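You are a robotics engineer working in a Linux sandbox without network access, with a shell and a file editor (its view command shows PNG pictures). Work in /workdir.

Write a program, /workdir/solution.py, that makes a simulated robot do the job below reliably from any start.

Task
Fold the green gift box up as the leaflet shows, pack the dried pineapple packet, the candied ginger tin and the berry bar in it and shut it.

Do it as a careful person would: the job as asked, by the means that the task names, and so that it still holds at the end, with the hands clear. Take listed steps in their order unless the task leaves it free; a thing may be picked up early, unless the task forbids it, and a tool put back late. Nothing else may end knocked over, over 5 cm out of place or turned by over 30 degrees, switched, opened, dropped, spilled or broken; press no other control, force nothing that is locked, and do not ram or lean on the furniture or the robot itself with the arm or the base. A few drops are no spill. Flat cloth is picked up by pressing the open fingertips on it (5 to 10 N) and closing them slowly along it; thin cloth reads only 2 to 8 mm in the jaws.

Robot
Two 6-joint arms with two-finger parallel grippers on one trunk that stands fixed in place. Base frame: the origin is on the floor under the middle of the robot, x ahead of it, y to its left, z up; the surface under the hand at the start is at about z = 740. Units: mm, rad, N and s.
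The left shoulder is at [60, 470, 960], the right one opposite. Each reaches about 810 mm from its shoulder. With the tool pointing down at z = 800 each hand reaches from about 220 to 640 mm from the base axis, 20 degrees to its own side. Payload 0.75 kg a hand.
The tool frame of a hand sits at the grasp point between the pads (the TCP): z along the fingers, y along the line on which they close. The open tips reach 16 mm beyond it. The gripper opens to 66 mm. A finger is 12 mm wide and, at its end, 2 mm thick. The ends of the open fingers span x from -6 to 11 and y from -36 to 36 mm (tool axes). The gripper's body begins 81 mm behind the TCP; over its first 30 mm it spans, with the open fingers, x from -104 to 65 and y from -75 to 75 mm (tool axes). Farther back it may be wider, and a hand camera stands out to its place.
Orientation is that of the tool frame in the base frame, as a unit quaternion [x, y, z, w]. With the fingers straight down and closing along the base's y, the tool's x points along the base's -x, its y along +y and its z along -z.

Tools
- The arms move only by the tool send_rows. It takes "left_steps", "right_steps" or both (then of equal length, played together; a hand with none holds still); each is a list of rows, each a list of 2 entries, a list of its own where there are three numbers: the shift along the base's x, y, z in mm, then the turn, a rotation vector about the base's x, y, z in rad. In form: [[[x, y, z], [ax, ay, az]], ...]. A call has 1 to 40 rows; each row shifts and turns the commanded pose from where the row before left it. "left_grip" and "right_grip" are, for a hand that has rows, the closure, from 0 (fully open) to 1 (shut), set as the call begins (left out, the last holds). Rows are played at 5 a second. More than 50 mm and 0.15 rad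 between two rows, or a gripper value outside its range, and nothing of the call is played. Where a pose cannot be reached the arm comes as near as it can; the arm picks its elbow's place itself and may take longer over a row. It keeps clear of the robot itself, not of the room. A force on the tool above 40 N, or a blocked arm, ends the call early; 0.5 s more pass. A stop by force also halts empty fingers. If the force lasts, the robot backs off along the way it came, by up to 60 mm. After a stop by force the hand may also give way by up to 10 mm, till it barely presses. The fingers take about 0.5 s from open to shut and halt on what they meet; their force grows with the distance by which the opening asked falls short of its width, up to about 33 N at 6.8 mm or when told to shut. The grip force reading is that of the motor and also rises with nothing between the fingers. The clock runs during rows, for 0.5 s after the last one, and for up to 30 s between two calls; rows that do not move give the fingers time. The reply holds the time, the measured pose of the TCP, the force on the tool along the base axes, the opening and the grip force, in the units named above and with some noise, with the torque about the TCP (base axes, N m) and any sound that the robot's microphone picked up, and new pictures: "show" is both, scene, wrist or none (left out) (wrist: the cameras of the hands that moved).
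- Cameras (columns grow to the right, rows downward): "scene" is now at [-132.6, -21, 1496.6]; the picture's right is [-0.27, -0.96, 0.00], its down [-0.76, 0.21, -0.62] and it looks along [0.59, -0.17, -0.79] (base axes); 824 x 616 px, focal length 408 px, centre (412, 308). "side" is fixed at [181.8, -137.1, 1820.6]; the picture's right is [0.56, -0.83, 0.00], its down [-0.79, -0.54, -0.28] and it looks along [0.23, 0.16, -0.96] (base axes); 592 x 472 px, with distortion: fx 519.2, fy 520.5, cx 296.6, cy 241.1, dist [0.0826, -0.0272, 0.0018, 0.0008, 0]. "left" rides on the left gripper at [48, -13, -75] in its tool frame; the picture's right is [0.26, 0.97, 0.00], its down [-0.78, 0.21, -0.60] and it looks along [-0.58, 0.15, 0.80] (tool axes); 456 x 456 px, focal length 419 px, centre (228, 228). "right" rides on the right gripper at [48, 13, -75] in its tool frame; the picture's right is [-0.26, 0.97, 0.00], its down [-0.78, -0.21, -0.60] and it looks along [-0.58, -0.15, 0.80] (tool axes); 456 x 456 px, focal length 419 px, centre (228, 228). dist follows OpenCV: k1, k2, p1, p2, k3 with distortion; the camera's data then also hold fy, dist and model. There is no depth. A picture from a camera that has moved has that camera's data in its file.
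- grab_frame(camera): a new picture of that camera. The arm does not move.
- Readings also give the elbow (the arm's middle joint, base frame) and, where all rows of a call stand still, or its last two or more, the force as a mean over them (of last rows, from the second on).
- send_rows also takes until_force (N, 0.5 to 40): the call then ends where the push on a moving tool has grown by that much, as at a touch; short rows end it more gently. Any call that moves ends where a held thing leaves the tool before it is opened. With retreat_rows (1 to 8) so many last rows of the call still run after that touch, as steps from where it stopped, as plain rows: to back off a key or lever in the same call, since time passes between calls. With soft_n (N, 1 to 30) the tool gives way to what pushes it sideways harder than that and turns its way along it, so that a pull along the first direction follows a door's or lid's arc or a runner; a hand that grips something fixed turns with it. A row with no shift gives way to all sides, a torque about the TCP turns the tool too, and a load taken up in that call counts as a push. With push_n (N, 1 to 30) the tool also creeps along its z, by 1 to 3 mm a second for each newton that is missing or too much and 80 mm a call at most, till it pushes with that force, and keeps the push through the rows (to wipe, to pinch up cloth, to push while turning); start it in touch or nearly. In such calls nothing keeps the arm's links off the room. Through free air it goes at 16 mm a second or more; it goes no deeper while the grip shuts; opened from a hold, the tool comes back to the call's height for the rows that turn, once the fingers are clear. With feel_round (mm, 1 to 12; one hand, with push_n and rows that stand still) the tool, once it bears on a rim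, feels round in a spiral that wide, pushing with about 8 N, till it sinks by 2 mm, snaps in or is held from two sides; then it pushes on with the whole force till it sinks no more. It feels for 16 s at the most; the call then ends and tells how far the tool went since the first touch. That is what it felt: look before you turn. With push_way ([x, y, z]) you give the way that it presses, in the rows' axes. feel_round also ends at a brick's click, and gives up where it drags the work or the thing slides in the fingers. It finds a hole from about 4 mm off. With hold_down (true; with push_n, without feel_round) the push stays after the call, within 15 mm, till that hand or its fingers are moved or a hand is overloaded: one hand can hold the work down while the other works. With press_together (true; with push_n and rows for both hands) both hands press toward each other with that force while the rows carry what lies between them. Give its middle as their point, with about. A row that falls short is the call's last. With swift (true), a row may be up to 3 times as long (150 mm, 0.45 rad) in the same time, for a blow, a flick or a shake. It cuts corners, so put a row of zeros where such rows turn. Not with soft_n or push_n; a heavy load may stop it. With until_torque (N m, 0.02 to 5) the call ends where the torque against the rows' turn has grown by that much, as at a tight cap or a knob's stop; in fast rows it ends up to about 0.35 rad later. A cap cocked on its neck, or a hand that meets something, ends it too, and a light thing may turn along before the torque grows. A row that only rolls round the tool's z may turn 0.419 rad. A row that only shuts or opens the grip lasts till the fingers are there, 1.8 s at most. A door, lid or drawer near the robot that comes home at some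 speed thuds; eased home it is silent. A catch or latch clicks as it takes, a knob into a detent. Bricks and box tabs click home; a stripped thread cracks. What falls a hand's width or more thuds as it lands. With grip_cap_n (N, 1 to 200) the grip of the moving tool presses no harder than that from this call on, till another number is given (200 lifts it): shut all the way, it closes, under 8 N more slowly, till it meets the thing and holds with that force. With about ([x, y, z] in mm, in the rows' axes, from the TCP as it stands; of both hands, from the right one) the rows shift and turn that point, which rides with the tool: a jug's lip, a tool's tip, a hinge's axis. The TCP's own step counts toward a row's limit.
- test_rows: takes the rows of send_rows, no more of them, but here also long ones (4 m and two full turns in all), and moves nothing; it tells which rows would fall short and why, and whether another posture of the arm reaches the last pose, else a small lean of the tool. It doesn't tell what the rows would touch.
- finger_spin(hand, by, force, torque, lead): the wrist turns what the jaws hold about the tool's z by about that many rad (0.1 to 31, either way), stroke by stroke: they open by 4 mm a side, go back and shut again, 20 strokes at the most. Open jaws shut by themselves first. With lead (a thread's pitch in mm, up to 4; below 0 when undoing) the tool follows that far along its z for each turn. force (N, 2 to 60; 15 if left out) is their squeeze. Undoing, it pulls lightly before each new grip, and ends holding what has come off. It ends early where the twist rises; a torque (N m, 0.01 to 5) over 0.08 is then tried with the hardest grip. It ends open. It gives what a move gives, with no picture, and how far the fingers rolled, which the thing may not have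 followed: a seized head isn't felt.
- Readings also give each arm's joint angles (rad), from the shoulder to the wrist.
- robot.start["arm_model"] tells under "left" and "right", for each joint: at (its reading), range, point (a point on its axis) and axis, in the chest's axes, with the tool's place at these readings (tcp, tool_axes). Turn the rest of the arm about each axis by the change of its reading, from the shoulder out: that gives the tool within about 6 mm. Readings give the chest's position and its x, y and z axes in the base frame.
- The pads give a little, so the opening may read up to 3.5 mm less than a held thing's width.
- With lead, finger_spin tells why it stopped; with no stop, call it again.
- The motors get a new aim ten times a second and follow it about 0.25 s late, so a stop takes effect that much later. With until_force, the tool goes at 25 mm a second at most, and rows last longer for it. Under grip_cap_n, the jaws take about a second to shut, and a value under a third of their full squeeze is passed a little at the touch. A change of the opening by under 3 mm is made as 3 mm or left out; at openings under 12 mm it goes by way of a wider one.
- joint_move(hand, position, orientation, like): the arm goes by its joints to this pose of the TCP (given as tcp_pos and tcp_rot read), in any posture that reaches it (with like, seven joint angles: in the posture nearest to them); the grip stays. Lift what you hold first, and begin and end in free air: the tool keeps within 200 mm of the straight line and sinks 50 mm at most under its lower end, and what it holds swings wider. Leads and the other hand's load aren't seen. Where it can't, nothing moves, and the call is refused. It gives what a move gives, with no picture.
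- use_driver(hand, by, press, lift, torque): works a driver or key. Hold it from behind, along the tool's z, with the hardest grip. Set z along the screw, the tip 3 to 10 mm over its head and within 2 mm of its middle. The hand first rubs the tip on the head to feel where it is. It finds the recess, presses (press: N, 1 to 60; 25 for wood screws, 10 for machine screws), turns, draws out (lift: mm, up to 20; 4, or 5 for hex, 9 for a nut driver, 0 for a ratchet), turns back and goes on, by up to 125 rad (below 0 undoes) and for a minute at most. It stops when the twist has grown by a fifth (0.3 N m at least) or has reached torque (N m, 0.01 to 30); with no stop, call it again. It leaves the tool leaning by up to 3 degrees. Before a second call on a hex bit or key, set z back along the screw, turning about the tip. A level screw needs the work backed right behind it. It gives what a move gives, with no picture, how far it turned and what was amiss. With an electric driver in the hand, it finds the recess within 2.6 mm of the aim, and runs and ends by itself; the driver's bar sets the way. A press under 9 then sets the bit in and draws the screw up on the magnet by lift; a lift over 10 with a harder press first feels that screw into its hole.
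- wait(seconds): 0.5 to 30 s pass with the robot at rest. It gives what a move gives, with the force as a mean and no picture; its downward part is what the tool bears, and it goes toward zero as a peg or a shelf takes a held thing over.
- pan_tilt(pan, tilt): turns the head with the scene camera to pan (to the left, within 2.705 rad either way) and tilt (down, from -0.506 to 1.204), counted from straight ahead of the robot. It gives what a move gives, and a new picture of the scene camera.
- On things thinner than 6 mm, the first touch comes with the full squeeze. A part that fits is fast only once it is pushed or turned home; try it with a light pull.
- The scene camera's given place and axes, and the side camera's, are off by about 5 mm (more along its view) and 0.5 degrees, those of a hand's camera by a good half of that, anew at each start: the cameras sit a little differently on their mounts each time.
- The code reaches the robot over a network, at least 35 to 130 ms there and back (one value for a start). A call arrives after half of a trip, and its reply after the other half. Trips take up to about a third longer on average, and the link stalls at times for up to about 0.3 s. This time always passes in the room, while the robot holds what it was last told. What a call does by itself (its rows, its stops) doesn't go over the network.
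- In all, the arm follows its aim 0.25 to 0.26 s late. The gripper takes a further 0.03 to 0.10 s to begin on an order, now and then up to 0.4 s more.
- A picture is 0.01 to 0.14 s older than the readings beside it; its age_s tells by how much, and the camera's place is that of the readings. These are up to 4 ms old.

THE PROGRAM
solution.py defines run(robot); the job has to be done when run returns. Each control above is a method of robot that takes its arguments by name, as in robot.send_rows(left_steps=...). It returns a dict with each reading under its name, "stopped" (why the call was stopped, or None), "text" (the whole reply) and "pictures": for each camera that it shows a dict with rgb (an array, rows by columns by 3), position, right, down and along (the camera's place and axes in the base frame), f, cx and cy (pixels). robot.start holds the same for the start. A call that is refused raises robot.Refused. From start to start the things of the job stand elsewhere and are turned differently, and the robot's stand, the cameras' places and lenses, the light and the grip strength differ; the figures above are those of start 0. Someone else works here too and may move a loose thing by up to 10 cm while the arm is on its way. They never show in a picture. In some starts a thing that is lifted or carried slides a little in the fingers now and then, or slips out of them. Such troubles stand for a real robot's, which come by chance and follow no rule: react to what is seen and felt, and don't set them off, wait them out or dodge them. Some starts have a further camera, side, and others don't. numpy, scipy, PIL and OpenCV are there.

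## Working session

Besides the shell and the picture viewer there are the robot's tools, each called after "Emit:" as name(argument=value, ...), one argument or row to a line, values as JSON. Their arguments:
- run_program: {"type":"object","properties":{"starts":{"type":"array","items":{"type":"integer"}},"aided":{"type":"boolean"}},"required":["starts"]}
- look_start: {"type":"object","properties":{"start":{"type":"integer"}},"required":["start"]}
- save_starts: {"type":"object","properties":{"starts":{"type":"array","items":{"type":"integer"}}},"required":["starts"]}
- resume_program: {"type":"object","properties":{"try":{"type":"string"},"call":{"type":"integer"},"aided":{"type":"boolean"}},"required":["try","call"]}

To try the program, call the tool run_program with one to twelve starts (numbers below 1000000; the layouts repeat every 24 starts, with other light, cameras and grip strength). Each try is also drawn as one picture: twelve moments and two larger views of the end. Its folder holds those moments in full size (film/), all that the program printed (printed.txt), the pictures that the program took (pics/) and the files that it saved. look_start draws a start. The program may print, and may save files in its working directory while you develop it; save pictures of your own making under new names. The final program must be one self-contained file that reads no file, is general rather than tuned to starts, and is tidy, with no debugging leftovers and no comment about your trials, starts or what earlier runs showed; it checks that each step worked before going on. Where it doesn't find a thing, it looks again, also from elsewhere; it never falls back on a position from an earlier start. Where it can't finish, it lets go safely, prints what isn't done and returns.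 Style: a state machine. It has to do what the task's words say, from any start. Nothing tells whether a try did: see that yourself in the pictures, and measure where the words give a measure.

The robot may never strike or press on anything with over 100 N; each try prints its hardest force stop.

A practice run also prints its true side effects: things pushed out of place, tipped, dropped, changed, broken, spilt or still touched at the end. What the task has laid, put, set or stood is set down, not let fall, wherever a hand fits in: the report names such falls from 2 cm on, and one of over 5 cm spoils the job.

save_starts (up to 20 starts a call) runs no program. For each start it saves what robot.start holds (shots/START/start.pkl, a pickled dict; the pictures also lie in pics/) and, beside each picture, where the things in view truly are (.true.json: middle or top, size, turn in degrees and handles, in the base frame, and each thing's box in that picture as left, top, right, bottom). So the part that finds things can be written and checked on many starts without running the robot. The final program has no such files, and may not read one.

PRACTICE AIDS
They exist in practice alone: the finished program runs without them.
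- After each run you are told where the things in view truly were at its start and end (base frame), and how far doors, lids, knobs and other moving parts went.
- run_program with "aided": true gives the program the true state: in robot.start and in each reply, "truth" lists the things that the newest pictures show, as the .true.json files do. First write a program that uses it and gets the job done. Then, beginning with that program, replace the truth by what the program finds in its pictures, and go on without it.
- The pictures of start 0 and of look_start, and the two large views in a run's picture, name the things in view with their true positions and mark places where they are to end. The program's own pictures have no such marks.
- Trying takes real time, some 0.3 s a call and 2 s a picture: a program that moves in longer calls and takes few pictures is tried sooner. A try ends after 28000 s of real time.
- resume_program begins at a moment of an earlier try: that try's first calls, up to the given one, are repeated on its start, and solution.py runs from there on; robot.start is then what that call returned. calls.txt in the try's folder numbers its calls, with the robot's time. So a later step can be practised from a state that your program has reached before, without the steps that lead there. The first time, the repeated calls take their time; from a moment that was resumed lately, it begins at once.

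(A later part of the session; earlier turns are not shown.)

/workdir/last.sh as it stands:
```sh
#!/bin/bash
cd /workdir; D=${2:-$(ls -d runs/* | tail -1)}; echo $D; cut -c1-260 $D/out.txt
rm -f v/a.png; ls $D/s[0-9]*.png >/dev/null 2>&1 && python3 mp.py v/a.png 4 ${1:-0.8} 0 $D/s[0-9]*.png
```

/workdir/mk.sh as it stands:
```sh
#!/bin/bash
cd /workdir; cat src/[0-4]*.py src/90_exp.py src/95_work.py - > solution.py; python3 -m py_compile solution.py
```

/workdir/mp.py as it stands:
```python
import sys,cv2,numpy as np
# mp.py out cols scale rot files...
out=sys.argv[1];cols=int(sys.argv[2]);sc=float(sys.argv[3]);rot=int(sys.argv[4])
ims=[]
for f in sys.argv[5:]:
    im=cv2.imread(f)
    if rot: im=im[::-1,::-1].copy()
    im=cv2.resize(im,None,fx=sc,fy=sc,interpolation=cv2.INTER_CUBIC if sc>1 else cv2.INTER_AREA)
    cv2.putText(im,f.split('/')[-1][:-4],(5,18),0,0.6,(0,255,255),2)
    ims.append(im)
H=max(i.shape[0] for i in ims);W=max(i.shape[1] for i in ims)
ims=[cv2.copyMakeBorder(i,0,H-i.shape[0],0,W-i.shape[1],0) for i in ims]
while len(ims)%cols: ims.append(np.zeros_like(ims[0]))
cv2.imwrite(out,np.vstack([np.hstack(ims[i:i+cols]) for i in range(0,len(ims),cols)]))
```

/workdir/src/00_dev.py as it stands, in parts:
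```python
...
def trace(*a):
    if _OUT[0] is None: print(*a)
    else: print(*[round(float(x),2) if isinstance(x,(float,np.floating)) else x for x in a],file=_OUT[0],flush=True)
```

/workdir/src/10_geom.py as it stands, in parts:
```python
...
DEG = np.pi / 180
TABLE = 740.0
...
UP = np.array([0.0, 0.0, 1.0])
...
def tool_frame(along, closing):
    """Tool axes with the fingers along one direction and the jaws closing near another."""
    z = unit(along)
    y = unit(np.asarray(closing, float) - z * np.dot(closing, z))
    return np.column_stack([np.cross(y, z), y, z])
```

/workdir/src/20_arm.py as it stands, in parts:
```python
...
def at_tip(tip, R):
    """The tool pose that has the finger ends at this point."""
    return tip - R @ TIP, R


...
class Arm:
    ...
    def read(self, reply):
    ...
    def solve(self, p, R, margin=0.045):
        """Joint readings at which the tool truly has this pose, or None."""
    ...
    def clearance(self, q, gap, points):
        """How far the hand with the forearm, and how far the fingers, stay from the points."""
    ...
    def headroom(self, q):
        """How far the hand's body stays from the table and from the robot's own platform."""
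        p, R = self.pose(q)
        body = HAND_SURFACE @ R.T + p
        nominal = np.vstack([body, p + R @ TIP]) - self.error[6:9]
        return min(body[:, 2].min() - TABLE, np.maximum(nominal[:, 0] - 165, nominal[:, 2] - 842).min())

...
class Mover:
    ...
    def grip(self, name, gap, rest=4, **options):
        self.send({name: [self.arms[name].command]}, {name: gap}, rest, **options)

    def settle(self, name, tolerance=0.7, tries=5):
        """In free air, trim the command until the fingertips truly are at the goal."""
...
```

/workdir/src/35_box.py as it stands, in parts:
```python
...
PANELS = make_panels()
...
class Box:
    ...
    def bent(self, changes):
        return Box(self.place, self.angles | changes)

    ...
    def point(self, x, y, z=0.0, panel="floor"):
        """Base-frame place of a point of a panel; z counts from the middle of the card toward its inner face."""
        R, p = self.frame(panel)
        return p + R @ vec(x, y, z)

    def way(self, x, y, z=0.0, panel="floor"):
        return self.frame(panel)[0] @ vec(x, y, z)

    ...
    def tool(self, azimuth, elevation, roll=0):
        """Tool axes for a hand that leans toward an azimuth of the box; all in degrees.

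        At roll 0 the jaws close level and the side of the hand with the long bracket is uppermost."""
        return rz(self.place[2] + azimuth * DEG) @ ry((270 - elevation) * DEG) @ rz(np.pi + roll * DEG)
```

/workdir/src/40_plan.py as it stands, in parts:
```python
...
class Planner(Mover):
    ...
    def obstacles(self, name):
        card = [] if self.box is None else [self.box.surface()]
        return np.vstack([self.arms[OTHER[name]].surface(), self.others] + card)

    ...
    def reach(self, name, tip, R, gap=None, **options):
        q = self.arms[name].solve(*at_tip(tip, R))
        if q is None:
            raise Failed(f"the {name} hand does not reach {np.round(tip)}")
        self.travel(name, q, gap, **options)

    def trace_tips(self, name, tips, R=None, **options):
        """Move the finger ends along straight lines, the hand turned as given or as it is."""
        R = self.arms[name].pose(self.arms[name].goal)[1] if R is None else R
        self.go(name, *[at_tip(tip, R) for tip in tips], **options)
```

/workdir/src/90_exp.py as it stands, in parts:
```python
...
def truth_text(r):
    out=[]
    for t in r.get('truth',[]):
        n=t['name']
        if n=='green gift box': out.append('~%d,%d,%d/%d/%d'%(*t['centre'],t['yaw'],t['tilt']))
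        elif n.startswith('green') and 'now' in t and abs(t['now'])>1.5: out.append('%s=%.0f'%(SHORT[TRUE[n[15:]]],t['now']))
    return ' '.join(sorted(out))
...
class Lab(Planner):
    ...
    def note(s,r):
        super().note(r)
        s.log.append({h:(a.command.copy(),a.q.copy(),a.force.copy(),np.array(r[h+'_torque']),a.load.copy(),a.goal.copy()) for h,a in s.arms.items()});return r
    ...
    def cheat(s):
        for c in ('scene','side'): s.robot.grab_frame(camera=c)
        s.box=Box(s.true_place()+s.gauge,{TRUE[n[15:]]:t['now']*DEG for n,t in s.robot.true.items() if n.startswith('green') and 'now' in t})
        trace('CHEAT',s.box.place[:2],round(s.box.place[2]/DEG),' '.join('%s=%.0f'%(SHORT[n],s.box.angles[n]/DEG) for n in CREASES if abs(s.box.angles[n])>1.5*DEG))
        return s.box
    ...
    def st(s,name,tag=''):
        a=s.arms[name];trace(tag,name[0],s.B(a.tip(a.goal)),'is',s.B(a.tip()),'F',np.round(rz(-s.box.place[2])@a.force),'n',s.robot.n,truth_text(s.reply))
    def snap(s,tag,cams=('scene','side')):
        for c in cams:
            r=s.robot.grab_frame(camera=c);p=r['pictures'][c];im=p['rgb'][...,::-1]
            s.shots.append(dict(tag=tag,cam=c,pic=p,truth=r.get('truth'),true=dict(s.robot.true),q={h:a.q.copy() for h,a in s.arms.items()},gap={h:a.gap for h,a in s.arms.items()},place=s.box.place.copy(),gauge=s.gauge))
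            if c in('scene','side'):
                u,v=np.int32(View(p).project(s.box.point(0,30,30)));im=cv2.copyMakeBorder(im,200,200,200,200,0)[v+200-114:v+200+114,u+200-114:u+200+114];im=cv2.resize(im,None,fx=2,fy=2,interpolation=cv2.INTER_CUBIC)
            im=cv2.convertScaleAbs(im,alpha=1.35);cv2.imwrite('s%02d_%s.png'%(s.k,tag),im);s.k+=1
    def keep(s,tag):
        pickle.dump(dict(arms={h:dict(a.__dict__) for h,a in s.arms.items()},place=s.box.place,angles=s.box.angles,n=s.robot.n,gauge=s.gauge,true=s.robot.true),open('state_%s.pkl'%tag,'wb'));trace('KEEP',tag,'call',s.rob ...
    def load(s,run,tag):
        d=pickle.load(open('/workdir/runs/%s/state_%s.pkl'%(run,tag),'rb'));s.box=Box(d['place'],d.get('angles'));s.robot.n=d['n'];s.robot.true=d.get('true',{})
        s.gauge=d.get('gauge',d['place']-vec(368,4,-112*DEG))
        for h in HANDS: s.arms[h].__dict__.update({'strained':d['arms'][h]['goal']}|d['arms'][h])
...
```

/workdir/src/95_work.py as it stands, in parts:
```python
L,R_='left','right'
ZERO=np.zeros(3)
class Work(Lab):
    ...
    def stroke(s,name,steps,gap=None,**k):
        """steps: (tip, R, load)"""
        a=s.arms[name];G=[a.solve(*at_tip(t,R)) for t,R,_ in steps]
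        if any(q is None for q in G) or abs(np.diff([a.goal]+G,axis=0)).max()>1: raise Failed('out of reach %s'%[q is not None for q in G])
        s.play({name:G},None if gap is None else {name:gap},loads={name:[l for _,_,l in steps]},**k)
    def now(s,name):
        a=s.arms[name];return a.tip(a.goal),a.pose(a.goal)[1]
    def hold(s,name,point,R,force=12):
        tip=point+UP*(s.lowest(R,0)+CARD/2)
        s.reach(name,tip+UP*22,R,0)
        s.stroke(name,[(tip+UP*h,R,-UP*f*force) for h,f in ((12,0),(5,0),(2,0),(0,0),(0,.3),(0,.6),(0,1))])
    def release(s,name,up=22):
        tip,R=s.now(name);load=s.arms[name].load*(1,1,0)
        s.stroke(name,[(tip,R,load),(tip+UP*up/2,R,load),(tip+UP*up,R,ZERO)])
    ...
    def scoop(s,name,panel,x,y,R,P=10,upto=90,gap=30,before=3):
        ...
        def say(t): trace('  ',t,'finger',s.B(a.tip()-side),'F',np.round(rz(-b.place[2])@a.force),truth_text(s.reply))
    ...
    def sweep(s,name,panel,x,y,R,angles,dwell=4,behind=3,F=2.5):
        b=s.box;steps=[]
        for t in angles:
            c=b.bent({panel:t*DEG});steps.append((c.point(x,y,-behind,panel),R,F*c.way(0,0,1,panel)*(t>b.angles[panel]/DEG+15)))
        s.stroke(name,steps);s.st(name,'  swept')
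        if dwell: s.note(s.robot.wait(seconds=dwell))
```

```bash
cd /workdir && cat src/40_plan.py src/90_exp.py src/95_work.py
```

```text
# ---------------------------------------------------------------- ways through free air

JOINT_STEP = vec(0.05, 0.05, 0.06, 0.12, 0.1, 0.13)


class Planner(Mover):
    """Takes a hand from place to place without touching the box, the things or the other arm."""

    def __init__(self, robot):
        super().__init__(robot)
        self.box = None
        self.others = np.zeros((0, 3))

    def obstacles(self, name):
        card = [] if self.box is None else [self.box.surface()]
        return np.vstack([self.arms[OTHER[name]].surface(), self.others] + card)

    def room(self, name, q, gap, points):
        arm = self.arms[name]
        return min(*arm.clearance(q, gap, points), arm.headroom(q), arm.tip(q)[2] - TABLE)

    def parked(self, name):
        return self.arms[name].solve(vec(270, 400 * self.arms[name].side, 1030), DOWN)

    def detours(self, name, q):
        """Joint angles near q, with the hand raised or drawn back."""
        arm = self.arms[name]
        p, R = arm.pose(q)
        home = unit((SHOULDER[name] - p) * (1, 1, 0))
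        shifts = [way * length for way in (UP, -R[:, 2], unit(UP + home)) for length in (35, 80, 140, 210)]
        return [q] + [near for near in (arm.solve(p + shift, R) for shift in shifts) if near is not None]

    def travel(self, name, target, gap=None, **options):
        """Swing to the joint angles by the shortest of some ways that keep clear of everything."""
        arm, points = self.arms[name], self.obstacles(name)
        widest = max(arm.gap, gap or 0)
        ends = [(arm.tip(q), self.room(name, q, widest, points)) for q in (arm.goal, target)]
        known = {}

        def free(a, b):
            key = a.tobytes(), b.tobytes()
            if key not in known:
                count = 1 + int(2.5 * max(abs(b - a) / JOINT_STEP))
                steps = (a + (b - a) * t for t in np.random.default_rng(0).permutation(np.linspace(0, 1, count + 1)))
                known[key] = all(self.room(name, q, widest, points) > min(
                    [20] + [room - 2 + 0.1 * np.linalg.norm(arm.tip(q) - tip) for tip, room in ends]) for q in steps)
            return known[key]

        ways = [[arm.goal, a] + middle + [b, target] for a in self.detours(name, arm.goal)
                for b in self.detours(name, target) for middle in ([], [self.parked(name)])]
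        for way in sorted(ways, key=lambda way: np.linalg.norm(np.diff(way, axis=0) / JOINT_STEP, axis=1).sum()):
            if all(free(way[k], way[k + 1]) for k in [0, -2] + list(range(1, len(way) - 2))):
                goals = [a + (b - a) * t for a, b in zip(way, way[1:])
                         for t in np.linspace(0, 1, 1 + int(np.ceil(max(abs(b - a) / JOINT_STEP))))[1:]]
                return self.play({name: goals + [target]}, None if gap is None else {name: gap}, **options)
        raise Failed(f"the {name} hand finds no free way to {np.round(arm.tip(target))}")

    def reach(self, name, tip, R, gap=None, **options):
        q = self.arms[name].solve(*at_tip(tip, R))
        if q is None:
            raise Failed(f"the {name} hand does not reach {np.round(tip)}")
        self.travel(name, q, gap, **options)

    def trace_tips(self, name, tips, R=None, **options):
        """Move the finger ends along straight lines, the hand turned as given or as it is."""
        R = self.arms[name].pose(self.arms[name].goal)[1] if R is None else R
        self.go(name, *[at_tip(tip, R) for tip in tips], **options)


# ---- experiment helpers
TRUE={'front wall':'front','back wall':'back','lid':'lid','tuck flap':'tuck'}
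SHORT={'front':'F','back':'B','lid':'Lid','tuck':'Tk'}
for s_ in HANDS:
    for a_,b_,c_ in (('front ear','front ear','FE'),('back ear','back ear','BE'),('outer wall','outer','O'),('wall top','top','T'),('inner wall','inner','I'),('lid wing','wing','W')):
        TRUE[s_+' '+a_]=s_+' '+b_;SHORT[s_+' '+b_]=s_[0]+c_
def truth_text(r):
    out=[]
    for t in r.get('truth',[]):
        n=t['name']
        if n=='green gift box': out.append('~%d,%d,%d/%d/%d'%(*t['centre'],t['yaw'],t['tilt']))
        elif n.startswith('green') and 'now' in t and abs(t['now'])>1.5: out.append('%s=%.0f'%(SHORT[TRUE[n[15:]]],t['now']))
    return ' '.join(sorted(out))
class Spy:
    def __init__(s,robot): s.robot=robot; s.start=robot.start; s.Refused=robot.Refused; s.n=0; s.last=robot.start; s.keys=set(robot.start)|{'left_mean force','right_mean force'}; s.true={}
    def __getattr__(s,name):
        f=getattr(s.robot,name)
        def call(**k):
            r=f(**k); s.last=r; s.n+=1
            for t in r.get('truth',[]): s.true[t['name']]=t
            for line in r['text'].split('\n'):
                if line.split(':')[0] not in s.keys and 'joints allow' not in line and name!='grab_frame': trace('   TEXT',s.n,line[:200])
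            return r
        return call
class Lab(Planner):
    def __init__(s,robot):
        _OUT[0]=open('out.txt','w'); super().__init__(Spy(robot)); s.k=0; s.log=[]; s.shots=[]; s.gauge=None; s.watch=True
    def play(s,goals,gaps=None,*a,**k):
        if s.watch and s.box is not None:
            for h,g in goals.items():
                o=s.arms[OTHER[h]];A=s.arms[h];gap=(gaps or {}).get(h,A.gap)
                w={'hands':min(min(A.clearance(q,gap,o.surface())) for q in g),'fixed':min(A.headroom(q) for q in g),'box':min(A.clearance(q,gap,s.box.surface())[0] for q in g[::2])}
                w={n:round(x) for n,x in w.items() if x<12}
                if w: trace('   NEAR',s.robot.n+1,h,w)
        super().play(goals,gaps,*a,**k)
    def note(s,r):
        super().note(r)
        s.log.append({h:(a.command.copy(),a.q.copy(),a.force.copy(),np.array(r[h+'_torque']),a.load.copy(),a.goal.copy()) for h,a in s.arms.items()});return r
    def park(s,name):
        a=s.arms[name]; p,R=a.pose()
        if p[2]<930: s.go(name,(vec(p[0],p[1],930)-30*R[:,2]*vec(1,1,0),R))
        s.play({name:s.swing(name,a.solve(vec(270,400*a.side,1030),DOWN))})
    def head(s,x,y):
        s.note(s.robot.pan_tilt(pan=float(np.arctan2(y,x+150)),tilt=float(np.arctan2(750,np.hypot(x+140,y)))))
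        return s.reply['pictures']['scene']
    def calib(s,name,place):
        a=s.arms[name];rng=np.random.default_rng(3);pics=[];at,axes=a.camera_in_tool()
        for yaw,lean in ((-1.1,0.0),(-.6,.6),(0,0.1),(.5,.6),(1.1,0.1),(.7,.4),(0,.7),(-.6,.2)):
            for _ in range(300):
                R=rot(np.r_[rng.normal(0,.15,2)+vec(-lean*a.side,0),0])@rz(yaw+rng.normal(0,.1))@DOWN
                tg=np.r_[to_table(rng.uniform(-1,1,2)*(90,50),place),TABLE]
                p=tg-(R@axes)[:,2]*rng.uniform(240,400)-R@at;q=a.solve(p,R,.1)
                if q is not None and p[2]>860 and 240<p[0]<520 and (R@axes)[2,2]<-.6: break
            else: continue
            s.play({name:s.swing(name,q)},{name:OPEN},rest=2,show='wrist');pics.append(s.reply['pictures'][name])
        return calibrate(a,pics,place)
    def true_place(s):
        t=s.robot.true['green gift box'];return vec(t['centre'][0],t['centre'][1],t['yaw']*DEG)
    def setup(s):
        for h in HANDS: s.park(h); s.synchronise(h)
        place=find_blank(View(s.head(400,-100)));trace('place',place,truth_text(s.reply));s.gauge=place-s.true_place()
        for h in HANDS: s.calib(h,place); s.park(h)
        s.box=Box(place)
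    def cheat(s):
        for c in ('scene','side'): s.robot.grab_frame(camera=c)
        s.box=Box(s.true_place()+s.gauge,{TRUE[n[15:]]:t['now']*DEG for n,t in s.robot.true.items() if n.startswith('green') and 'now' in t})
        trace('CHEAT',s.box.place[:2],round(s.box.place[2]/DEG),' '.join('%s=%.0f'%(SHORT[n],s.box.angles[n]/DEG) for n in CREASES if abs(s.box.angles[n])>1.5*DEG))
        return s.box
    def B(s,p): return np.round(s.box.local(p)+(0,0,CARD/2),1)
    def st(s,name,tag=''):
        a=s.arms[name];trace(tag,name[0],s.B(a.tip(a.goal)),'is',s.B(a.tip()),'F',np.round(rz(-s.box.place[2])@a.force),'n',s.robot.n,truth_text(s.reply))
    def snap(s,tag,cams=('scene','side')):
        for c in cams:
            r=s.robot.grab_frame(camera=c);p=r['pictures'][c];im=p['rgb'][...,::-1]
            s.shots.append(dict(tag=tag,cam=c,pic=p,truth=r.get('truth'),true=dict(s.robot.true),q={h:a.q.copy() for h,a in s.arms.items()},gap={h:a.gap for h,a in s.arms.items()},place=s.box.place.copy(),gauge=s.gauge))
            if c in('scene','side'):
                u,v=np.int32(View(p).project(s.box.point(0,30,30)));im=cv2.copyMakeBorder(im,200,200,200,200,0)[v+200-114:v+200+114,u+200-114:u+200+114];im=cv2.resize(im,None,fx=2,fy=2,interpolation=cv2.INTER_CUBIC)
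            im=cv2.convertScaleAbs(im,alpha=1.35);cv2.imwrite('s%02d_%s.png'%(s.k,tag),im);s.k+=1
    def keep(s,tag):
        pickle.dump(dict(arms={h:dict(a.__dict__) for h,a in s.arms.items()},place=s.box.place,angles=s.box.angles,n=s.robot.n,gauge=s.gauge,true=s.robot.true),open('state_%s.pkl'%tag,'wb'));trace('KEEP',tag,'call',s.robot.n)
    def load(s,run,tag):
        d=pickle.load(open('/workdir/runs/%s/state_%s.pkl'%(run,tag),'rb'));s.box=Box(d['place'],d.get('angles'));s.robot.n=d['n'];s.robot.true=d.get('true',{})
        s.gauge=d.get('gauge',d['place']-vec(368,4,-112*DEG))
        for h in HANDS: s.arms[h].__dict__.update({'strained':d['arms'][h]['goal']}|d['arms'][h])
def run(robot):
    if 'left' not in robot.start.get('pictures',{}) or 'right' not in robot.start['pictures']:
        st=pickle.load(open('/workdir/shots/12/start.pkl','rb'));robot.start.update({k:v for k,v in st.items() if k not in robot.start or k=='pictures'})
    s=Work(robot)
    try: exp(s)
    except Exception:
        import traceback; trace(traceback.format_exc()[-700:])
        try: s.snap('fail')
        except Exception: pass
    pickle.dump(dict(shots=s.shots,log=s.log,arms={h:dict(a.__dict__) for h,a in s.arms.items()}),open('shots.pkl','wb'))
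L,R_='left','right'
ZERO=np.zeros(3)
class Work(Lab):
    def lowest(s,R,gap):
        f=FINGER_SURFACE[:4]+(0,gap/2,0)-TIP
        return -(np.vstack([f,f*(1,-1,1)])@R.T)[:,2].min()
    def stroke(s,name,steps,gap=None,**k):
        """steps: (tip, R, load)"""
        a=s.arms[name];G=[a.solve(*at_tip(t,R)) for t,R,_ in steps]
        if any(q is None for q in G) or abs(np.diff([a.goal]+G,axis=0)).max()>1: raise Failed('out of reach %s'%[q is not None for q in G])
        s.play({name:G},None if gap is None else {name:gap},loads={name:[l for _,_,l in steps]},**k)
    def now(s,name):
        a=s.arms[name];return a.tip(a.goal),a.pose(a.goal)[1]
    def hold(s,name,point,R,force=12):
        tip=point+UP*(s.lowest(R,0)+CARD/2)
        s.reach(name,tip+UP*22,R,0)
        s.stroke(name,[(tip+UP*h,R,-UP*f*force) for h,f in ((12,0),(5,0),(2,0),(0,0),(0,.3),(0,.6),(0,1))])
    def release(s,name,up=22):
        tip,R=s.now(name);load=s.arms[name].load*(1,1,0)
        s.stroke(name,[(tip,R,load),(tip+UP*up/2,R,load),(tip+UP*up,R,ZERO)])
    def leaning(s,name,tip,el,roll=0):
        d=SHOULDER[name]-tip
        return Box((0,0,0)).tool(np.arctan2(d[1],d[0])/DEG,el,roll)
    def drag(s,place,points,force=15,step=4):
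        b=s.box;turn=wrap(place[2]-b.place[2]);n=1+int(max(np.linalg.norm(Box(place).point(*p)-b.point(*p)) for p in points.values())/step)
        boxes=[Box(np.r_[b.place[:2]+(place[:2]-b.place[:2])*t,b.place[2]+turn*t]) for t in np.linspace(0,1,n+1)]
        G={}
        for h,pt in points.items():
            for el in (88,75,60,50):
                R=s.leaning(h,b.point(*pt),el);up=UP*(s.lowest(R,0)+CARD/2)
                G[h]=[s.arms[h].solve(*at_tip(x.point(*pt)+up,R)) for x in boxes]
                if all(q is not None for q in G[h]): break
            s.hold(h,b.point(*pt),R,8)
        for h,pt in points.items(): s.arms[h].load=s.arms[h].load+0.3*force*unit(boxes[-1].point(*pt)-b.point(*pt))
        s.play(G,rest=2,push_n=force,push_way=[0,0,-1])
        for h in points: s.release(h,35);s.synchronise(h)
    def scoop(s,name,panel,x,y,R,P=10,upto=90,gap=30,before=3):
        a=s.arms[name];b=s.box;out=PANELS[panel][2];inward=-b.way(*out,0,panel)
        side=R[:,1]*np.sign(R[:,1]@inward)*gap/2;edge=b.point(x,y,0,panel)
        tip=np.r_[(edge-inward*before+side)[:2],TABLE+s.lowest(R,gap)]
        def say(t): trace('  ',t,'finger',s.B(a.tip()-side),'F',np.round(rz(-b.place[2])@a.force),truth_text(s.reply))
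        s.reach(name,tip+UP*22,R,gap);s.trace_tips(name,[tip+UP*3]);s.settle(name);say('above')
        s.stroke(name,[(tip,R,-UP*f) for f in (0,2,4)],rest=1);say('down')
        tip[2]=a.tip()[2];tip=tip+inward*before
        steps=[(tip,R,-(4+3*t)*UP+inward*P*t) for t in np.linspace(0,1,5)]+[(tip,R,-f*UP+inward*P) for f in (5,3,1.5)]
        off=tip-edge
        for t in [0,3,7,12,18]+list(range(26,upto+1,8)):
            c=b.bent({panel:t*DEG});steps.append((c.point(x,y,0,panel)+off,R,inward*np.interp(t,(12,30,60),(P,5,2))+min(t/10,1)*2.5*c.way(0,0,1,panel)))
        s.stroke(name,steps);say('lift');s.st(OTHER[name],'     hold')
        s.stroke(name,[(steps[-1][0]+UP*5,R,ZERO),(steps[-1][0]+UP*20-inward*15,R,ZERO)]);say('off')
    def sweep(s,name,panel,x,y,R,angles,dwell=4,behind=3,F=2.5):
        b=s.box;steps=[]
        for t in angles:
            c=b.bent({panel:t*DEG});steps.append((c.point(x,y,-behind,panel),R,F*c.way(0,0,1,panel)*(t>b.angles[panel]/DEG+15)))
        s.stroke(name,steps);s.st(name,'  swept')
        if dwell: s.note(s.robot.wait(seconds=dwell))
```

View /workdir/start0/pics/000_scene.png

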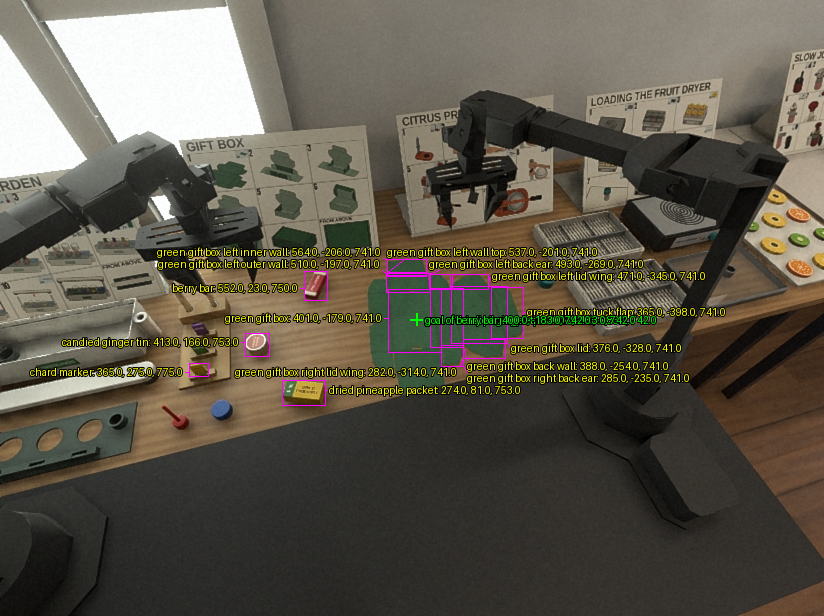

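```bash
cd /workdir && ls v dev pics | head -80; ls runs | tail -8; tail -30 solution.py; cat runs/032*/out.txt | cut -c1-250
```

```text
dev:
base.py
base0.py
flat.py
half.json
kin.py

pics:

v:
b.png
fits.pkl
m0.png
m1.png
m2.png
mosaic.npy
pts.npy
026_start12
027_start12
028_start12
029_start12
030_start12
031_start12
032_start12
033_start12
        for h,pt in points.items(): s.arms[h].load=s.arms[h].load+0.3*force*unit(boxes[-1].point(*pt)-b.point(*pt))
        s.play(G,rest=2,push_n=force,push_way=[0,0,-1])
        for h in points: s.release(h,35);s.synchronise(h)
    def scoop(s,name,panel,x,y,R,P=10,upto=90,gap=30,before=3):
        a=s.arms[name];b=s.box;out=PANELS[panel][2];inward=-b.way(*out,0,panel)
        side=R[:,1]*np.sign(R[:,1]@inward)*gap/2;edge=b.point(x,y,0,panel)
        tip=np.r_[(edge-inward*before+side)[:2],TABLE+s.lowest(R,gap)]
        def say(t): trace('  ',t,'finger',s.B(a.tip()-side),'F',np.round(rz(-b.place[2])@a.force),truth_text(s.reply))
        s.reach(name,tip+UP*22,R,gap);s.trace_tips(name,[tip+UP*3]);s.settle(name);say('above')
        s.stroke(name,[(tip,R,-UP*f) for f in (0,2,4)],rest=1);say('down')
        tip[2]=a.tip()[2];tip=tip+inward*before
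        steps=[(tip,R,-(4+3*t)*UP+inward*P*t) for t in np.linspace(0,1,5)]+[(tip,R,-f*UP+inward*P) for f in (5,3,1.5)]
        off=tip-edge
        for t in [0,3,7,12,18]+list(range(26,upto+1,8)):
            c=b.bent({panel:t*DEG});steps.append((c.point(x,y,0,panel)+off,R,inward*np.interp(t,(12,30,60),(P,5,2))+min(t/10,1)*2.5*c.way(0,0,1,panel)))
        s.stroke(name,steps);say('lift');s.st(OTHER[name],'     hold')
        s.stroke(name,[(steps[-1][0]+UP*5,R,ZERO),(steps[-1][0]+UP*20-inward*15,R,ZERO)]);say('off')
    def sweep(s,name,panel,x,y,R,angles,dwell=4,behind=3,F=2.5):
        b=s.box;steps=[]
        for t in angles:
            c=b.bent({panel:t*DEG});steps.append((c.point(x,y,-behind,panel),R,F*c.way(0,0,1,panel)*(t>b.angles[panel]/DEG+15)))
        s.stroke(name,steps);s.st(name,'  swept')
        if dwell: s.note(s.robot.wait(seconds=dwell))
def exp(s):
    s.load('031_start12','B');b=s.box;s.watch=False
    s.release(L);a=s.arms[L]
    def raw(d):
        c=forward(L,a.command);s.send({L:[a.command,inverse(L,c[0]+d,c[1])]},rest=3)
    for d in [2]*8+[-2]*22+[2]*16: raw(d*UP)
    a.rebase()
CHEAT [391.77 -93.79] -89 
 l [-0.  42.   2.7] is [-1.  41.9  1.5] F [ 4.  3. 16.] n 57 ~386,-104,741/-89/0
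 r [ 25.  -89.5   4.4] is [ 27.4 -90.8   3.2] F [ 2. -1.  8.] n 58 ~386,-104,741/-89/0
3 5 r [ 25.  -86.5   3.2] is [ 26.5 -89.    3.6] F [  8. -11.  14.] n 59 ~386,-104,741/-89/0
     l [-0.  42.   2.7] is [-1.1 42.   1.4] F [ 5.  3. 15.] n 59 ~386,-104,741/-89/0
6 6 r [ 25.  -86.5   3.2] is [ 26.3 -88.5   3.7] F [  7. -14.  19.] n 60 ~386,-104,741/-89/0
     l [-0.  42.   2.7] is [-1.  42.1  1.5] F [ 5.  2. 14.] n 60 ~386,-104,741/-89/0
8 6 r [ 25.  -86.5   3.2] is [ 26.8 -81.    4.7] F [-1. -7. -1.] n 61 ~390,-104,741/-87/0
     l [-0.  42.   2.7] is [-2.8 44.4  1.7] F [ 3.  3. 14.] n 61 ~390,-104,741/-87/0
10 7 r [ 25.  -86.5   3.2] is [ 27.2 -78.6   4. ] F [  3. -10.   7.] n 62 ~392,-104,741/-87/0
     l [-0.  42.   2.7] is [-3.8 45.7  1.6] F [ 4.  3. 14.] n 62 ~392,-104,741/-87/0
10 5 r [ 25.  -86.5   3.2] is [ 27.8 -77.5   4.2] F [ 1. -8. -2.] n 63 ~393,-104,741/-86/0
     l [-0.  42.   2.7] is [-4.  46.3  1.5] F [ 3.  4. 15.] n 63 ~393,-104,741/-86/0
10 3 r [ 25.  -86.5   3.2] is [ 28.3 -76.3   4.7] F [ 1. -8. -2.] n 64 ~394,-103,741/-86/0
     l [-0.  42.   2.7] is [-4.7 47.2  1.5] F [ 3.  3. 16.] n 64 ~394,-103,741/-86/0
10 1 r [ 25.  -86.5   3.2] is [ 28.3 -74.4   5.3] F [ 0. -7. -0.] n 65 ~395,-103,741/-85/0
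     l [-0.  42.   2.7] is [-5.3 48.4  1.5] F [ 3.  5. 15.] n 65 ~395,-103,741/-85/0
10 0 r [ 25.  -86.5   3.2] is [ 28.1 -73.5   6.1] F [ 0. -8. -1.] n 66 ~396,-103,741/-85/0
     l [-0.  42.   2.7] is [-5.4 48.5  1.5] F [ 3.  3. 15.] n 66 ~396,-103,741/-85/0
10 -1 r [ 25.  -86.5   3.2] is [ 27.9 -73.    6.6] F [ 1. -8. -3.] n 67 ~396,-103,741/-85/0
     l [-0.  42.   2.7] is [-5.7 48.9  1.4] F [ 2.  3. 16.] n 67 ~396,-103,741/-85/0
10 -3 r [ 25.  -86.5   3.2] is [ 27.5 -72.4   7. ] F [ 1. -9. -2.] n 68 ~397,-102,741/-85/0
     l [-0.  42.   2.7] is [-6.3 49.4  1.4] F [ 3.  4. 16.] n 68 ~397,-102,741/-85/0
10 -5 r [ 25.  -86.5   3.2] is [ 27.1 -72.    7.7] F [  3. -11.  -2.] n 69 F=2 ~397,-102,741/-85/0
     l [-0.  42.   2.7] is [-6.4 49.8  1.4] F [ 1.  4. 17.] n 69 F=2 ~397,-102,741/-85/0
```

```bash
cd /workdir && ./mk.sh <<'E'
def exp(s):
    s.load('031_start12','B');s.release(L);b=s.cheat()
    s.hold(L,b.point(-45,150),b.tool(-150,50,-90),14);s.st(L,'hold')
    s.scoop(R_,'right wing',119.2,160,b.tool(0,75,90),P=8)
    b=s.cheat();s.keep('wing');s.snap('wing')
E
```

```text
(no output)
```

Emit:
resume_program(
  try="031_start12",
  call=47,
  aided=true,
)

```text
start 12: the program ran to its end; ended at 156 s after 19 calls; force stops 0; side effects: giftbox lid is still touched; picture: runs/034_start12/film.png
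truly, at the start (base frame, mm): green gift box middle [368.0, 4.0, 741.0], turned -112.0 degrees; dried pineapple packet middle [271.0, 241.0, 753.0], turned 171.0 degrees; green gift box inside top [371.0, 3.0, 742.0], turned -112.0 degrees; candied ginger tin middle [461.0, 250.0, 753.0], turned 5.0 degrees; berry bar middle [565.0, 259.0, 750.0], turned 122.0 degrees; lamp post middle [531.0, 348.0, 835.0], turned -90.0 degrees; lamp post middle [531.0, 402.0, 835.0], turned -90.0 degrees; green gift box right outer wall middle [326.0, -99.0, 741.0], turned to -0.0 degrees (shut 90.0, open 0.0); kale marker middle [415.0, 375.0, 775.0], turned -90.0 degrees; basil marker middle [465.0, 375.0, 775.0], turned -90.0 degrees; green gift box right wall top middle [316.0, -124.0, 741.0], turned to -0.0 degrees (shut 90.0, open 0.0); green gift box back wall middle [438.0, -24.0, 741.0], turned to -0.0 degrees (shut 90.0, open 0.0); green gift box right back ear middle [398.0, -121.0, 741.0], turned to 0.0 degrees (shut 90.0, open 0.0); green gift box front wall middle [297.0, 32.0, 741.0], turned to 0.0 degrees (shut 90.0, open 0.0); green gift box right front ear middle [259.0, -66.0, 741.0], turned to -0.0 degrees (shut 90.0, open 0.0); chard marker middle [365.0, 375.0, 775.0], turned -90.0 degrees
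truly, at the end (base frame, mm): green gift box middle [386.0, -103.0, 741.0], turned -89.0 degrees; dried pineapple packet middle [271.0, 241.0, 753.0], turned 171.0 degrees; green gift box inside top [390.0, -103.0, 742.0], turned -89.0 degrees; candied ginger tin middle [461.0, 250.0, 753.0], turned 5.0 degrees; berry bar middle [565.0, 259.0, 750.0], turned 122.0 degrees; green gift box left lid wing middle [537.0, -4.0, 741.0], turned to 0.4 degrees (shut 90.0, open 0.0); green gift box lid middle [537.0, -100.0, 741.0], turned to 0.1 degrees (shut 90.0, open 0.0); green gift box right lid wing middle [541.0, -194.0, 749.0], turned to 27.2 degrees (shut 90.0, open 0.0); green gift box left back ear middle [458.0, 4.0, 741.0], turned to 0.2 degrees (shut 90.0, open 0.0); green gift box back wall middle [462.0, -101.0, 741.0], turned to -0.1 degrees (shut 90.0, open 0.0); green gift box tuck flap middle [609.0, -98.0, 741.0], turned to 0.2 degrees (shut 90.0, open 0.0); green gift box right back ear middle [463.0, -207.0, 741.0], turned to 0.1 degrees (shut 90.0, open 0.0); green gift box left outer wall middle [384.0, 8.0, 741.0], turned to 0.2 degrees (shut 90.0, open 0.0); green gift box left wall top middle [383.0, 35.0, 741.0], turned to 1.1 degrees (shut 90.0, open 0.0); green gift box left inner wall middle [383.0, 62.0, 742.0], turned to -0.0 degrees (shut 90.0, open 0.0); green gift box right outer wall middle [388.0, -214.0, 741.0], turned to 0.0 degrees (shut 90.0, open 0.0)
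truly, parts that move: green gift box right outer wall turns from 90 (shut) to 0 (open) degrees: -0 at the start, -0 to -0 on the way, 0 at the end; green gift box right wall top turns from 90 (shut) to 0 (open) degrees: -0 at the start, -0 to 1 on the way, 0.9 at the end; green gift box back wall turns from 90 (shut) to 0 (open) degrees: -0 at the start, -0.1 to -0 on the way, -0.1 at the end; green gift box right back ear turns from 90 (shut) to 0 (open) degrees: 0 at the start, 0 to 0.1 on the way, 0.1 at the end; green gift box front wall turns from 90 (shut) to 0 (open) degrees: 0 at the start, 0 to 0.1 on the way, 0.1 at the end; green gift box right front ear turns from 90 (shut) to 0 (open) degrees: -0 at the start, -0 to 0.1 on the way, 0.1 at the end; green gift box right inner wall turns from 90 (shut) to 0 (open) degrees: -0 at the start, -0 to -0 on the way, -0 at the end; green gift box left outer wall turns from 90 (shut) to 0 (open) degrees: 0.2 at the start, 0.2 to 0.2 on the way, 0.2 at the end
```

```bash
cd /workdir && ./last.sh
```

```text
runs/034_start12
CHEAT [391.77 -93.79] -89 
hold l [-45.  150.    2.7] is [-46.8 151.2   1.5] F [ 8.  7. 16.] n 52 ~385,-103,741/-89/0
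   above finger [121.3 159.8   3.1] F [-1.  4. -2.] ~385,-103,741/-89/0
   down finger [122.6 158.8  -0.7] F [-1.  4.  8.] ~385,-103,741/-89/0
   lift finger [ 51.8 149.2  46.5] F [ 2. -5.  1.] rW=27 ~386,-103,741/-89/0
     hold l [-45.  150.    2.7] is [-48.8 151.4   1.4] F [ 1. -1. 19.] n 61 rW=27 ~386,-103,741/-89/0
   off finger [ 92.8 161.2  63.9] F [-2.  6. -2.] rW=27 ~386,-103,741/-89/0
CHEAT [391.77 -92.79] -89 rW=27
KEEP wing call 64
```

```bash
cd /workdir && cat >> src/95_work.py <<'E'
    def pinch_pose(s,b,panel,x,y,axis,depth=14,flip=1):
        """tip and R for a pinch on a panel; axis: finger direction in the panel's plane"""
        R=tool_frame(b.way(*axis,0,panel),flip*b.way(0,0,1,panel))
        return b.point(x,y,0,panel)+R[:,2]*depth,R
    def best_flip(s,name,b,panel,x,y,axis,depth=14):
        a=s.arms[name];pts=s.obstacles(name);out=[]
        for f in (1,-1):
            q=a.solve(*at_tip(*s.pinch_pose(b,panel,x,y,axis,depth,f)))
            out.append(-99 if q is None else min(a.clearance(q,20,pts)[0],a.headroom(q),40)-3*abs(q[5]))
        return (1,-1)[int(np.argmax(out))]
    def pinch(s,name,panel,x,y,axis,depth=14,flip=None,gap=24):
        b=s.box;flip=flip or s.best_flip(name,b,panel,x,y,axis,depth)
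        tip,R=s.pinch_pose(b,panel,x,y,axis,depth,flip)
        s.reach(name,tip-R[:,2]*(depth+12),R,gap);s.trace_tips(name,[tip],step=8);s.settle(name);s.grip(name,0)
        trace('  pinch',panel,'flip',flip,'gap',s.arms[name].gap,truth_text(s.reply));return flip
E
./mk.sh <<'E'
def exp(s):
    s.load('034_start12','wing');b=s.box
    Rr=b.tool(0,60,90)
    s.reach(R_,b.point(119+12,160,6),Rr,0)
    s.sweep(R_,'right wing',76.5+33,160,Rr,[27,35,45,55,65,75,85,95,105],dwell=2)
    s.trace_tips(R_,[s.now(R_)[0]+b.way(35,0,20)]);b=s.cheat()
    s.release(L);s.hold(L,b.point(-20,-5),b.tool(-170,55,-90),14);s.st(L,'hold')
    f=s.pinch(R_,'right wing',110,132,(-1,0),14);s.keep('pinched')
    for part in ((10,20,30),(40,50,60),(70,80,90),(100,110,120),(130,140,150)):
        steps=[]
        for t in part:
            c=b.bent({'back':t*DEG,'lid':(min(t*.5,50)-t)*DEG});steps.append((*s.pinch_pose(c,'right wing',110,132,(-1,0),14,f),3*c.way(0,0,1,'back')))
        s.stroke(R_,steps);s.st(R_,t)
    s.snap('z')
E
```

```text
(no output)
```

Emit:
resume_program(
  try="034_start12",
  call=64,
  aided=true,
)

```text
start 12: the program ran to its end; ended at 182 s after 18 calls; force stops 0; side effects: giftbox is still touched; giftbox right dust is still touched; picture: runs/035_start12/film.png
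truly, at the start (base frame, mm): green gift box middle [368.0, 4.0, 741.0], turned -112.0 degrees; dried pineapple packet middle [271.0, 241.0, 753.0], turned 171.0 degrees; green gift box inside top [371.0, 3.0, 742.0], turned -112.0 degrees; candied ginger tin middle [461.0, 250.0, 753.0], turned 5.0 degrees; berry bar middle [565.0, 259.0, 750.0], turned 122.0 degrees; lamp post middle [531.0, 348.0, 835.0], turned -90.0 degrees; lamp post middle [531.0, 402.0, 835.0], turned -90.0 degrees; green gift box right outer wall middle [326.0, -99.0, 741.0], turned to -0.0 degrees (shut 90.0, open 0.0); kale marker middle [415.0, 375.0, 775.0], turned -90.0 degrees; basil marker middle [465.0, 375.0, 775.0], turned -90.0 degrees; green gift box right wall top middle [316.0, -124.0, 741.0], turned to -0.0 degrees (shut 90.0, open 0.0); green gift box back wall middle [438.0, -24.0, 741.0], turned to -0.0 degrees (shut 90.0, open 0.0); green gift box right back ear middle [398.0, -121.0, 741.0], turned to 0.0 degrees (shut 90.0, open 0.0); green gift box front wall middle [297.0, 32.0, 741.0], turned to 0.0 degrees (shut 90.0, open 0.0); green gift box right front ear middle [259.0, -66.0, 741.0], turned to -0.0 degrees (shut 90.0, open 0.0); chard marker middle [365.0, 375.0, 775.0], turned -90.0 degrees
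truly, at the end (base frame, mm): green gift box middle [386.0, -103.0, 741.0], turned -89.0 degrees; dried pineapple packet middle [271.0, 241.0, 753.0], turned 171.0 degrees; green gift box inside top [390.0, -103.0, 742.0], turned -89.0 degrees; candied ginger tin middle [461.0, 250.0, 753.0], turned 5.0 degrees; berry bar middle [565.0, 259.0, 750.0], turned 122.0 degrees; green gift box right lid wing middle [529.0, -185.0, 794.0], turned to 64.2 degrees (shut 90.0, open 0.0); green gift box right back ear middle [460.0, -206.0, 752.0], turned to 0.1 degrees (shut 90.0, open 0.0); green gift box front wall middle [310.0, -104.0, 741.0], turned to 0.1 degrees (shut 90.0, open 0.0); green gift box left outer wall middle [384.0, 8.0, 741.0], turned to 0.2 degrees (shut 90.0, open 0.0); green gift box back wall middle [459.0, -101.0, 753.0], turned to 27.8 degrees (shut 90.0, open 0.0); green gift box lid middle [529.0, -100.0, 777.0], turned to -12.9 degrees (shut 90.0, open 0.0); green gift box left front ear middle [309.0, 1.0, 741.0], turned to 0.0 degrees (shut 90.0, open 0.0); green gift box left back ear middle [455.0, 4.0, 752.0], turned to 0.2 degrees (shut 90.0, open 0.0); green gift box tuck flap middle [599.0, -98.0, 796.0], turned to 0.2 degrees (shut 90.0, open 0.0); green gift box left inner wall middle [383.0, 62.0, 742.0], turned to -0.0 degrees (shut 90.0, open 0.0); green gift box right outer wall middle [388.0, -214.0, 741.0], turned to 0.0 degrees (shut 90.0, open 0.0)
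truly, parts that move: green gift box right outer wall turns from 90 (shut) to 0 (open) degrees: -0 at the start, -0 to -0 on the way, 0 at the end; green gift box right wall top turns from 90 (shut) to 0 (open) degrees: -0 at the start, -0 to 1 on the way, 0.9 at the end; green gift box back wall turns from 90 (shut) to 0 (open) degrees: -0 at the start, -0.1 to 27.8 on the way, 27.8 at the end; green gift box right back ear turns from 90 (shut) to 0 (open) degrees: 0 at the start, 0 to 0.1 on the way, 0.1 at the end; green gift box front wall turns from 90 (shut) to 0 (open) degrees: 0 at the start, 0 to 0.1 on the way, 0.1 at the end; green gift box right front ear turns from 90 (shut) to 0 (open) degrees: -0 at the start, -0 to 0.1 on the way, 0.1 at the end; green gift box right inner wall turns from 90 (shut) to 0 (open) degrees: -0 at the start, -0 to -0 on the way, -0 at the end; green gift box left outer wall turns from 90 (shut) to 0 (open) degrees: 0.2 at the start, 0.2 to 0.2 on the way, 0.2 at the end
```

```bash
cd /workdir && ./last.sh
```

```text
runs/035_start12
  swept r [ 70.9 160.   33.3] is [ 62.8 157.2  35.2] F [ 3. -5.  0.] n 66 rW=115 ~386,-103,741/-89/0
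CHEAT [391.77 -92.79] -89 rW=64
hold l [-20.   -5.    2.6] is [-21.9  -3.7   1.7] F [ 7.  5. 16.] n 73 rW=64 ~386,-103,741/-89/0
  pinch right wing flip 1 gap 0.8 rW=64 ~386,-103,741/-89/0
KEEP pinched call 79
30 r [ 85.1 119.6  51. ] is [ 85.9 120.   49. ] F [-2.  6. -6.] n 80 B=28 Lid=-13 rW=64 ~386,-103,741/-89/0
Traceback (most recent call last):
  File "solution.py", line 869, in run
    try: exp(s)
         ~~~^^^
  File "solution.py", line 958, in exp
    s.stroke(R_,steps);s.st(R_,t)
    ~~~~~~~~^^^^^^^^^^
  File "solution.py", line 884, in stroke
    if any(q is None for q in G) or abs(np.diff([a.goal]+G,axis=0)).max()>1: raise Failed('out of reach %s'%[q is not None for q in G])
                                                                             ^^^^^^^^^^^^^^^^^^^^^^^^^^^^^^^^^^^^^^^^^^^^^^^^^^^^^^^^^^
<run_path>.Failed: out of reach [True, True, False]
```

```bash
cd /workdir && ./mk.sh <<'E'
def exp(s):
    s.load('035_start12','pinched');b=s.box;f=1
    for part in ((10,20,30),(40,50,60),(70,80,90),(100,110,120),(130,140,150)):
        steps=[]
        for t in part:
            c=b.bent({'back':t*DEG,'lid':(min(t*.2,15)-t)*DEG});steps.append((*s.pinch_pose(c,'right wing',110,132,(-1,0),14,f),3*c.way(0,0,1,'back')))
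        s.stroke(R_,steps);s.st(R_,t)
    s.snap('z')
E
```

```text
(no output)
```

Emit:
resume_program(
  try="035_start12",
  call=79,
  aided=true,
)

```text
start 12: the program ran to its end; ended at 188 s after 7 calls; force stops 0; side effects: giftbox is still touched; giftbox right dust is still touched; giftbox back is still touched; giftbox lid is still touched; picture: runs/036_start12/film.png
truly, at the start (base frame, mm): green gift box middle [368.0, 4.0, 741.0], turned -112.0 degrees; dried pineapple packet middle [271.0, 241.0, 753.0], turned 171.0 degrees; green gift box inside top [371.0, 3.0, 742.0], turned -112.0 degrees; candied ginger tin middle [461.0, 250.0, 753.0], turned 5.0 degrees; berry bar middle [565.0, 259.0, 750.0], turned 122.0 degrees; lamp post middle [531.0, 348.0, 835.0], turned -90.0 degrees; lamp post middle [531.0, 402.0, 835.0], turned -90.0 degrees; green gift box right outer wall middle [326.0, -99.0, 741.0], turned to -0.0 degrees (shut 90.0, open 0.0); kale marker middle [415.0, 375.0, 775.0], turned -90.0 degrees; basil marker middle [465.0, 375.0, 775.0], turned -90.0 degrees; green gift box right wall top middle [316.0, -124.0, 741.0], turned to -0.0 degrees (shut 90.0, open 0.0); green gift box back wall middle [438.0, -24.0, 741.0], turned to -0.0 degrees (shut 90.0, open 0.0); green gift box right back ear middle [398.0, -121.0, 741.0], turned to 0.0 degrees (shut 90.0, open 0.0); green gift box front wall middle [297.0, 32.0, 741.0], turned to 0.0 degrees (shut 90.0, open 0.0); green gift box right front ear middle [259.0, -66.0, 741.0], turned to -0.0 degrees (shut 90.0, open 0.0); chard marker middle [365.0, 375.0, 775.0], turned -90.0 degrees
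truly, at the end (base frame, mm): green gift box middle [385.0, -103.0, 741.0], turned -89.0 degrees; dried pineapple packet middle [271.0, 241.0, 753.0], turned 171.0 degrees; green gift box inside top [389.0, -103.0, 742.0], turned -89.0 degrees; candied ginger tin middle [461.0, 250.0, 753.0], turned 5.0 degrees; berry bar middle [565.0, 259.0, 750.0], turned 122.0 degrees; green gift box right lid wing middle [442.0, -188.0, 800.0], turned to 63.1 degrees (shut 90.0, open 0.0); green gift box back wall middle [416.0, -102.0, 756.0], turned to 144.2 degrees (shut 90.0, open 0.0); green gift box right back ear middle [421.0, -207.0, 759.0], turned to -13.0 degrees (shut 90.0, open 0.0); green gift box lid middle [444.0, -102.0, 784.0], turned to -128.7 degrees (shut 90.0, open 0.0); green gift box right outer wall middle [386.0, -214.0, 741.0], turned to 0.0 degrees (shut 90.0, open 0.0); green gift box front wall middle [309.0, -103.0, 741.0], turned to 0.1 degrees (shut 90.0, open 0.0); green gift box left outer wall middle [384.0, 8.0, 741.0], turned to 0.0 degrees (shut 90.0, open 0.0); green gift box right wall top middle [387.0, -241.0, 741.0], turned to 0.9 degrees (shut 90.0, open 0.0); green gift box left lid wing middle [444.0, -6.0, 784.0], turned to 0.4 degrees (shut 90.0, open 0.0); green gift box left front ear middle [309.0, 2.0, 741.0], turned to 0.0 degrees (shut 90.0, open 0.0); green gift box right inner wall middle [387.0, -268.0, 741.0], turned to -0.0 degrees (shut 90.0, open 0.0)
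truly, parts that move: green gift box right outer wall turns from 90 (shut) to 0 (open) degrees: -0 at the start, -0 to -0 on the way, 0 at the end; green gift box right wall top turns from 90 (shut) to 0 (open) degrees: -0 at the start, -0 to 0.9 on the way, 0.9 at the end; green gift box back wall turns from 90 (shut) to 0 (open) degrees: -0 at the start, -0.1 to 144.2 on the way, 144.2 at the end; green gift box right back ear turns from 90 (shut) to 0 (open) degrees: 0 at the start, -13 to 0.1 on the way, -13 at the end; green gift box front wall turns from 90 (shut) to 0 (open) degrees: 0 at the start, 0 to 0.1 on the way, 0.1 at the end; green gift box right front ear turns from 90 (shut) to 0 (open) degrees: -0 at the start, -0 to -0 on the way, -0 at the end; green gift box left lid wing turns from 90 (shut) to 0 (open) degrees: 0.4 at the start, 0.4 to 0.4 on the way, 0.4 at the end; green gift box lid turns from 90 (shut) to 0 (open) degrees: 0.1 at the start, -128.7 to 0.1 on the way, -128.7 at the end
```

```bash
cd /workdir && ./last.sh
```

```text
runs/036_start12
30 r [ 85.1 123.2  46.7] is [ 86.  123.9  43.9] F [-3.  6. -7.] n 80 B=27 Lid=-21 rW=64 ~386,-103,741/-89/0
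60 r [ 85.1 102.3  68.2] is [ 86.7 101.7  67.2] F [-3.  7. -5.] n 81 B=60 Lid=-48 rW=64 ~385,-103,741/-89/0
90 r [85.1 75.6 76.4] is [86.6 74.9 75.6] F [-2.  7. -2.] n 82 B=89 Lid=-74 rW=64 ~385,-103,741/-89/0
120 r [85.1 50.2 69.5] is [86.6 49.2 69.1] F [-3.  7. -2.] n 83 B=120 Lid=-105 rW=64 ~385,-103,741/-89/0
150 r [85.1 31.6 51. ] is [86.6 33.7 55.1] F [ 3.  0. 12.] n 84 B=144 Lid=-128 lBE=-11 rBE=-11 rW=63 ~385,-103,741/-89/0
```

```bash
cd /workdir && python3 - <<'E'
s=open('src/95_work.py').read()
s=s.replace("""        for t in [0,3,7,12,18]+list(range(26,upto+1,8)):
            c=b.bent({panel:t*DEG});steps.append((c.point(x,y,0,panel)+off,R,inward*np.interp(t,(12,30,60),(P,5,2))+min(t/10,1)*2.5*c.way(0,0,1,panel)))
""","""        for t in [0,3,7,12,18,25,32,40]:
            c=b.bent({panel:t*DEG});steps.append((c.point(x,y,0,panel)+off-UP*max(t-25,0)/4,R,inward*np.interp(t,(12,40),(P,4))+min(t/10,1)*2.5*UP))
        r=(edge-b.point(*PANELS[panel][1],0,panel))@-inward;top=steps[-1][0];run=r*np.cos(40*DEG)-(top[2]-TABLE)/np.tan(upto*DEG)
        for t in np.linspace(0,1,6)[1:]: steps.append((top+inward*run*t,R,inward*(4-3*t)+2.5*(1-t)*UP))
""")
s=s.replace("""        s.stroke(name,[(steps[-1][0]+UP*5,R,ZERO),(steps[-1][0]+UP*20-inward*15,R,ZERO)]);say('off')""","""        s.stroke(name,[(steps[-1][0]-inward*8,R,ZERO),(steps[-1][0]+UP*5-inward*25,R,ZERO),(steps[-1][0]+UP*35-inward*30,R,ZERO)]);say('off')""")
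s=s.replace("upto=90,gap=30","upto=80,gap=40")
open('src/95_work.py','w').write(s)
E
./mk.sh <<'E'
def exp(s):
    s.load('035_start12','pinched');b=s.box;f=1
    def z(part,F,lid):
        steps=[]
        for t in part:
            c=b.bent({'back':t*DEG,'lid':(lid(t)-t)*DEG});steps.append((*s.pinch_pose(c,'right wing',110,132,(-1,0),14,f),F*c.way(0,0,1,'back')))
        s.stroke(R_,steps);s.st(R_,t)
    z(range(10,156,12),3,lambda t:min(t*.2,15));s.note(s.robot.wait(seconds=6));s.st(R_,'dwell')
    z((140,125,110,100,92),0,lambda t:20)
    s.grip(R_,24);tip,R=s.now(R_);s.trace_tips(R_,[tip-R[:,2]*35]);b=s.cheat()
    s.release(L);s.hold(L,b.point(-50,20),b.tool(-155,52,-90),15);s.st(L,'hold');s.keep('back')
    s.scoop(R_,'front',-35,-101,b.tool(-90,75,-90),P=8)
    b=s.cheat();s.keep('front');s.snap('z')
E
```

```text
(no output)
```

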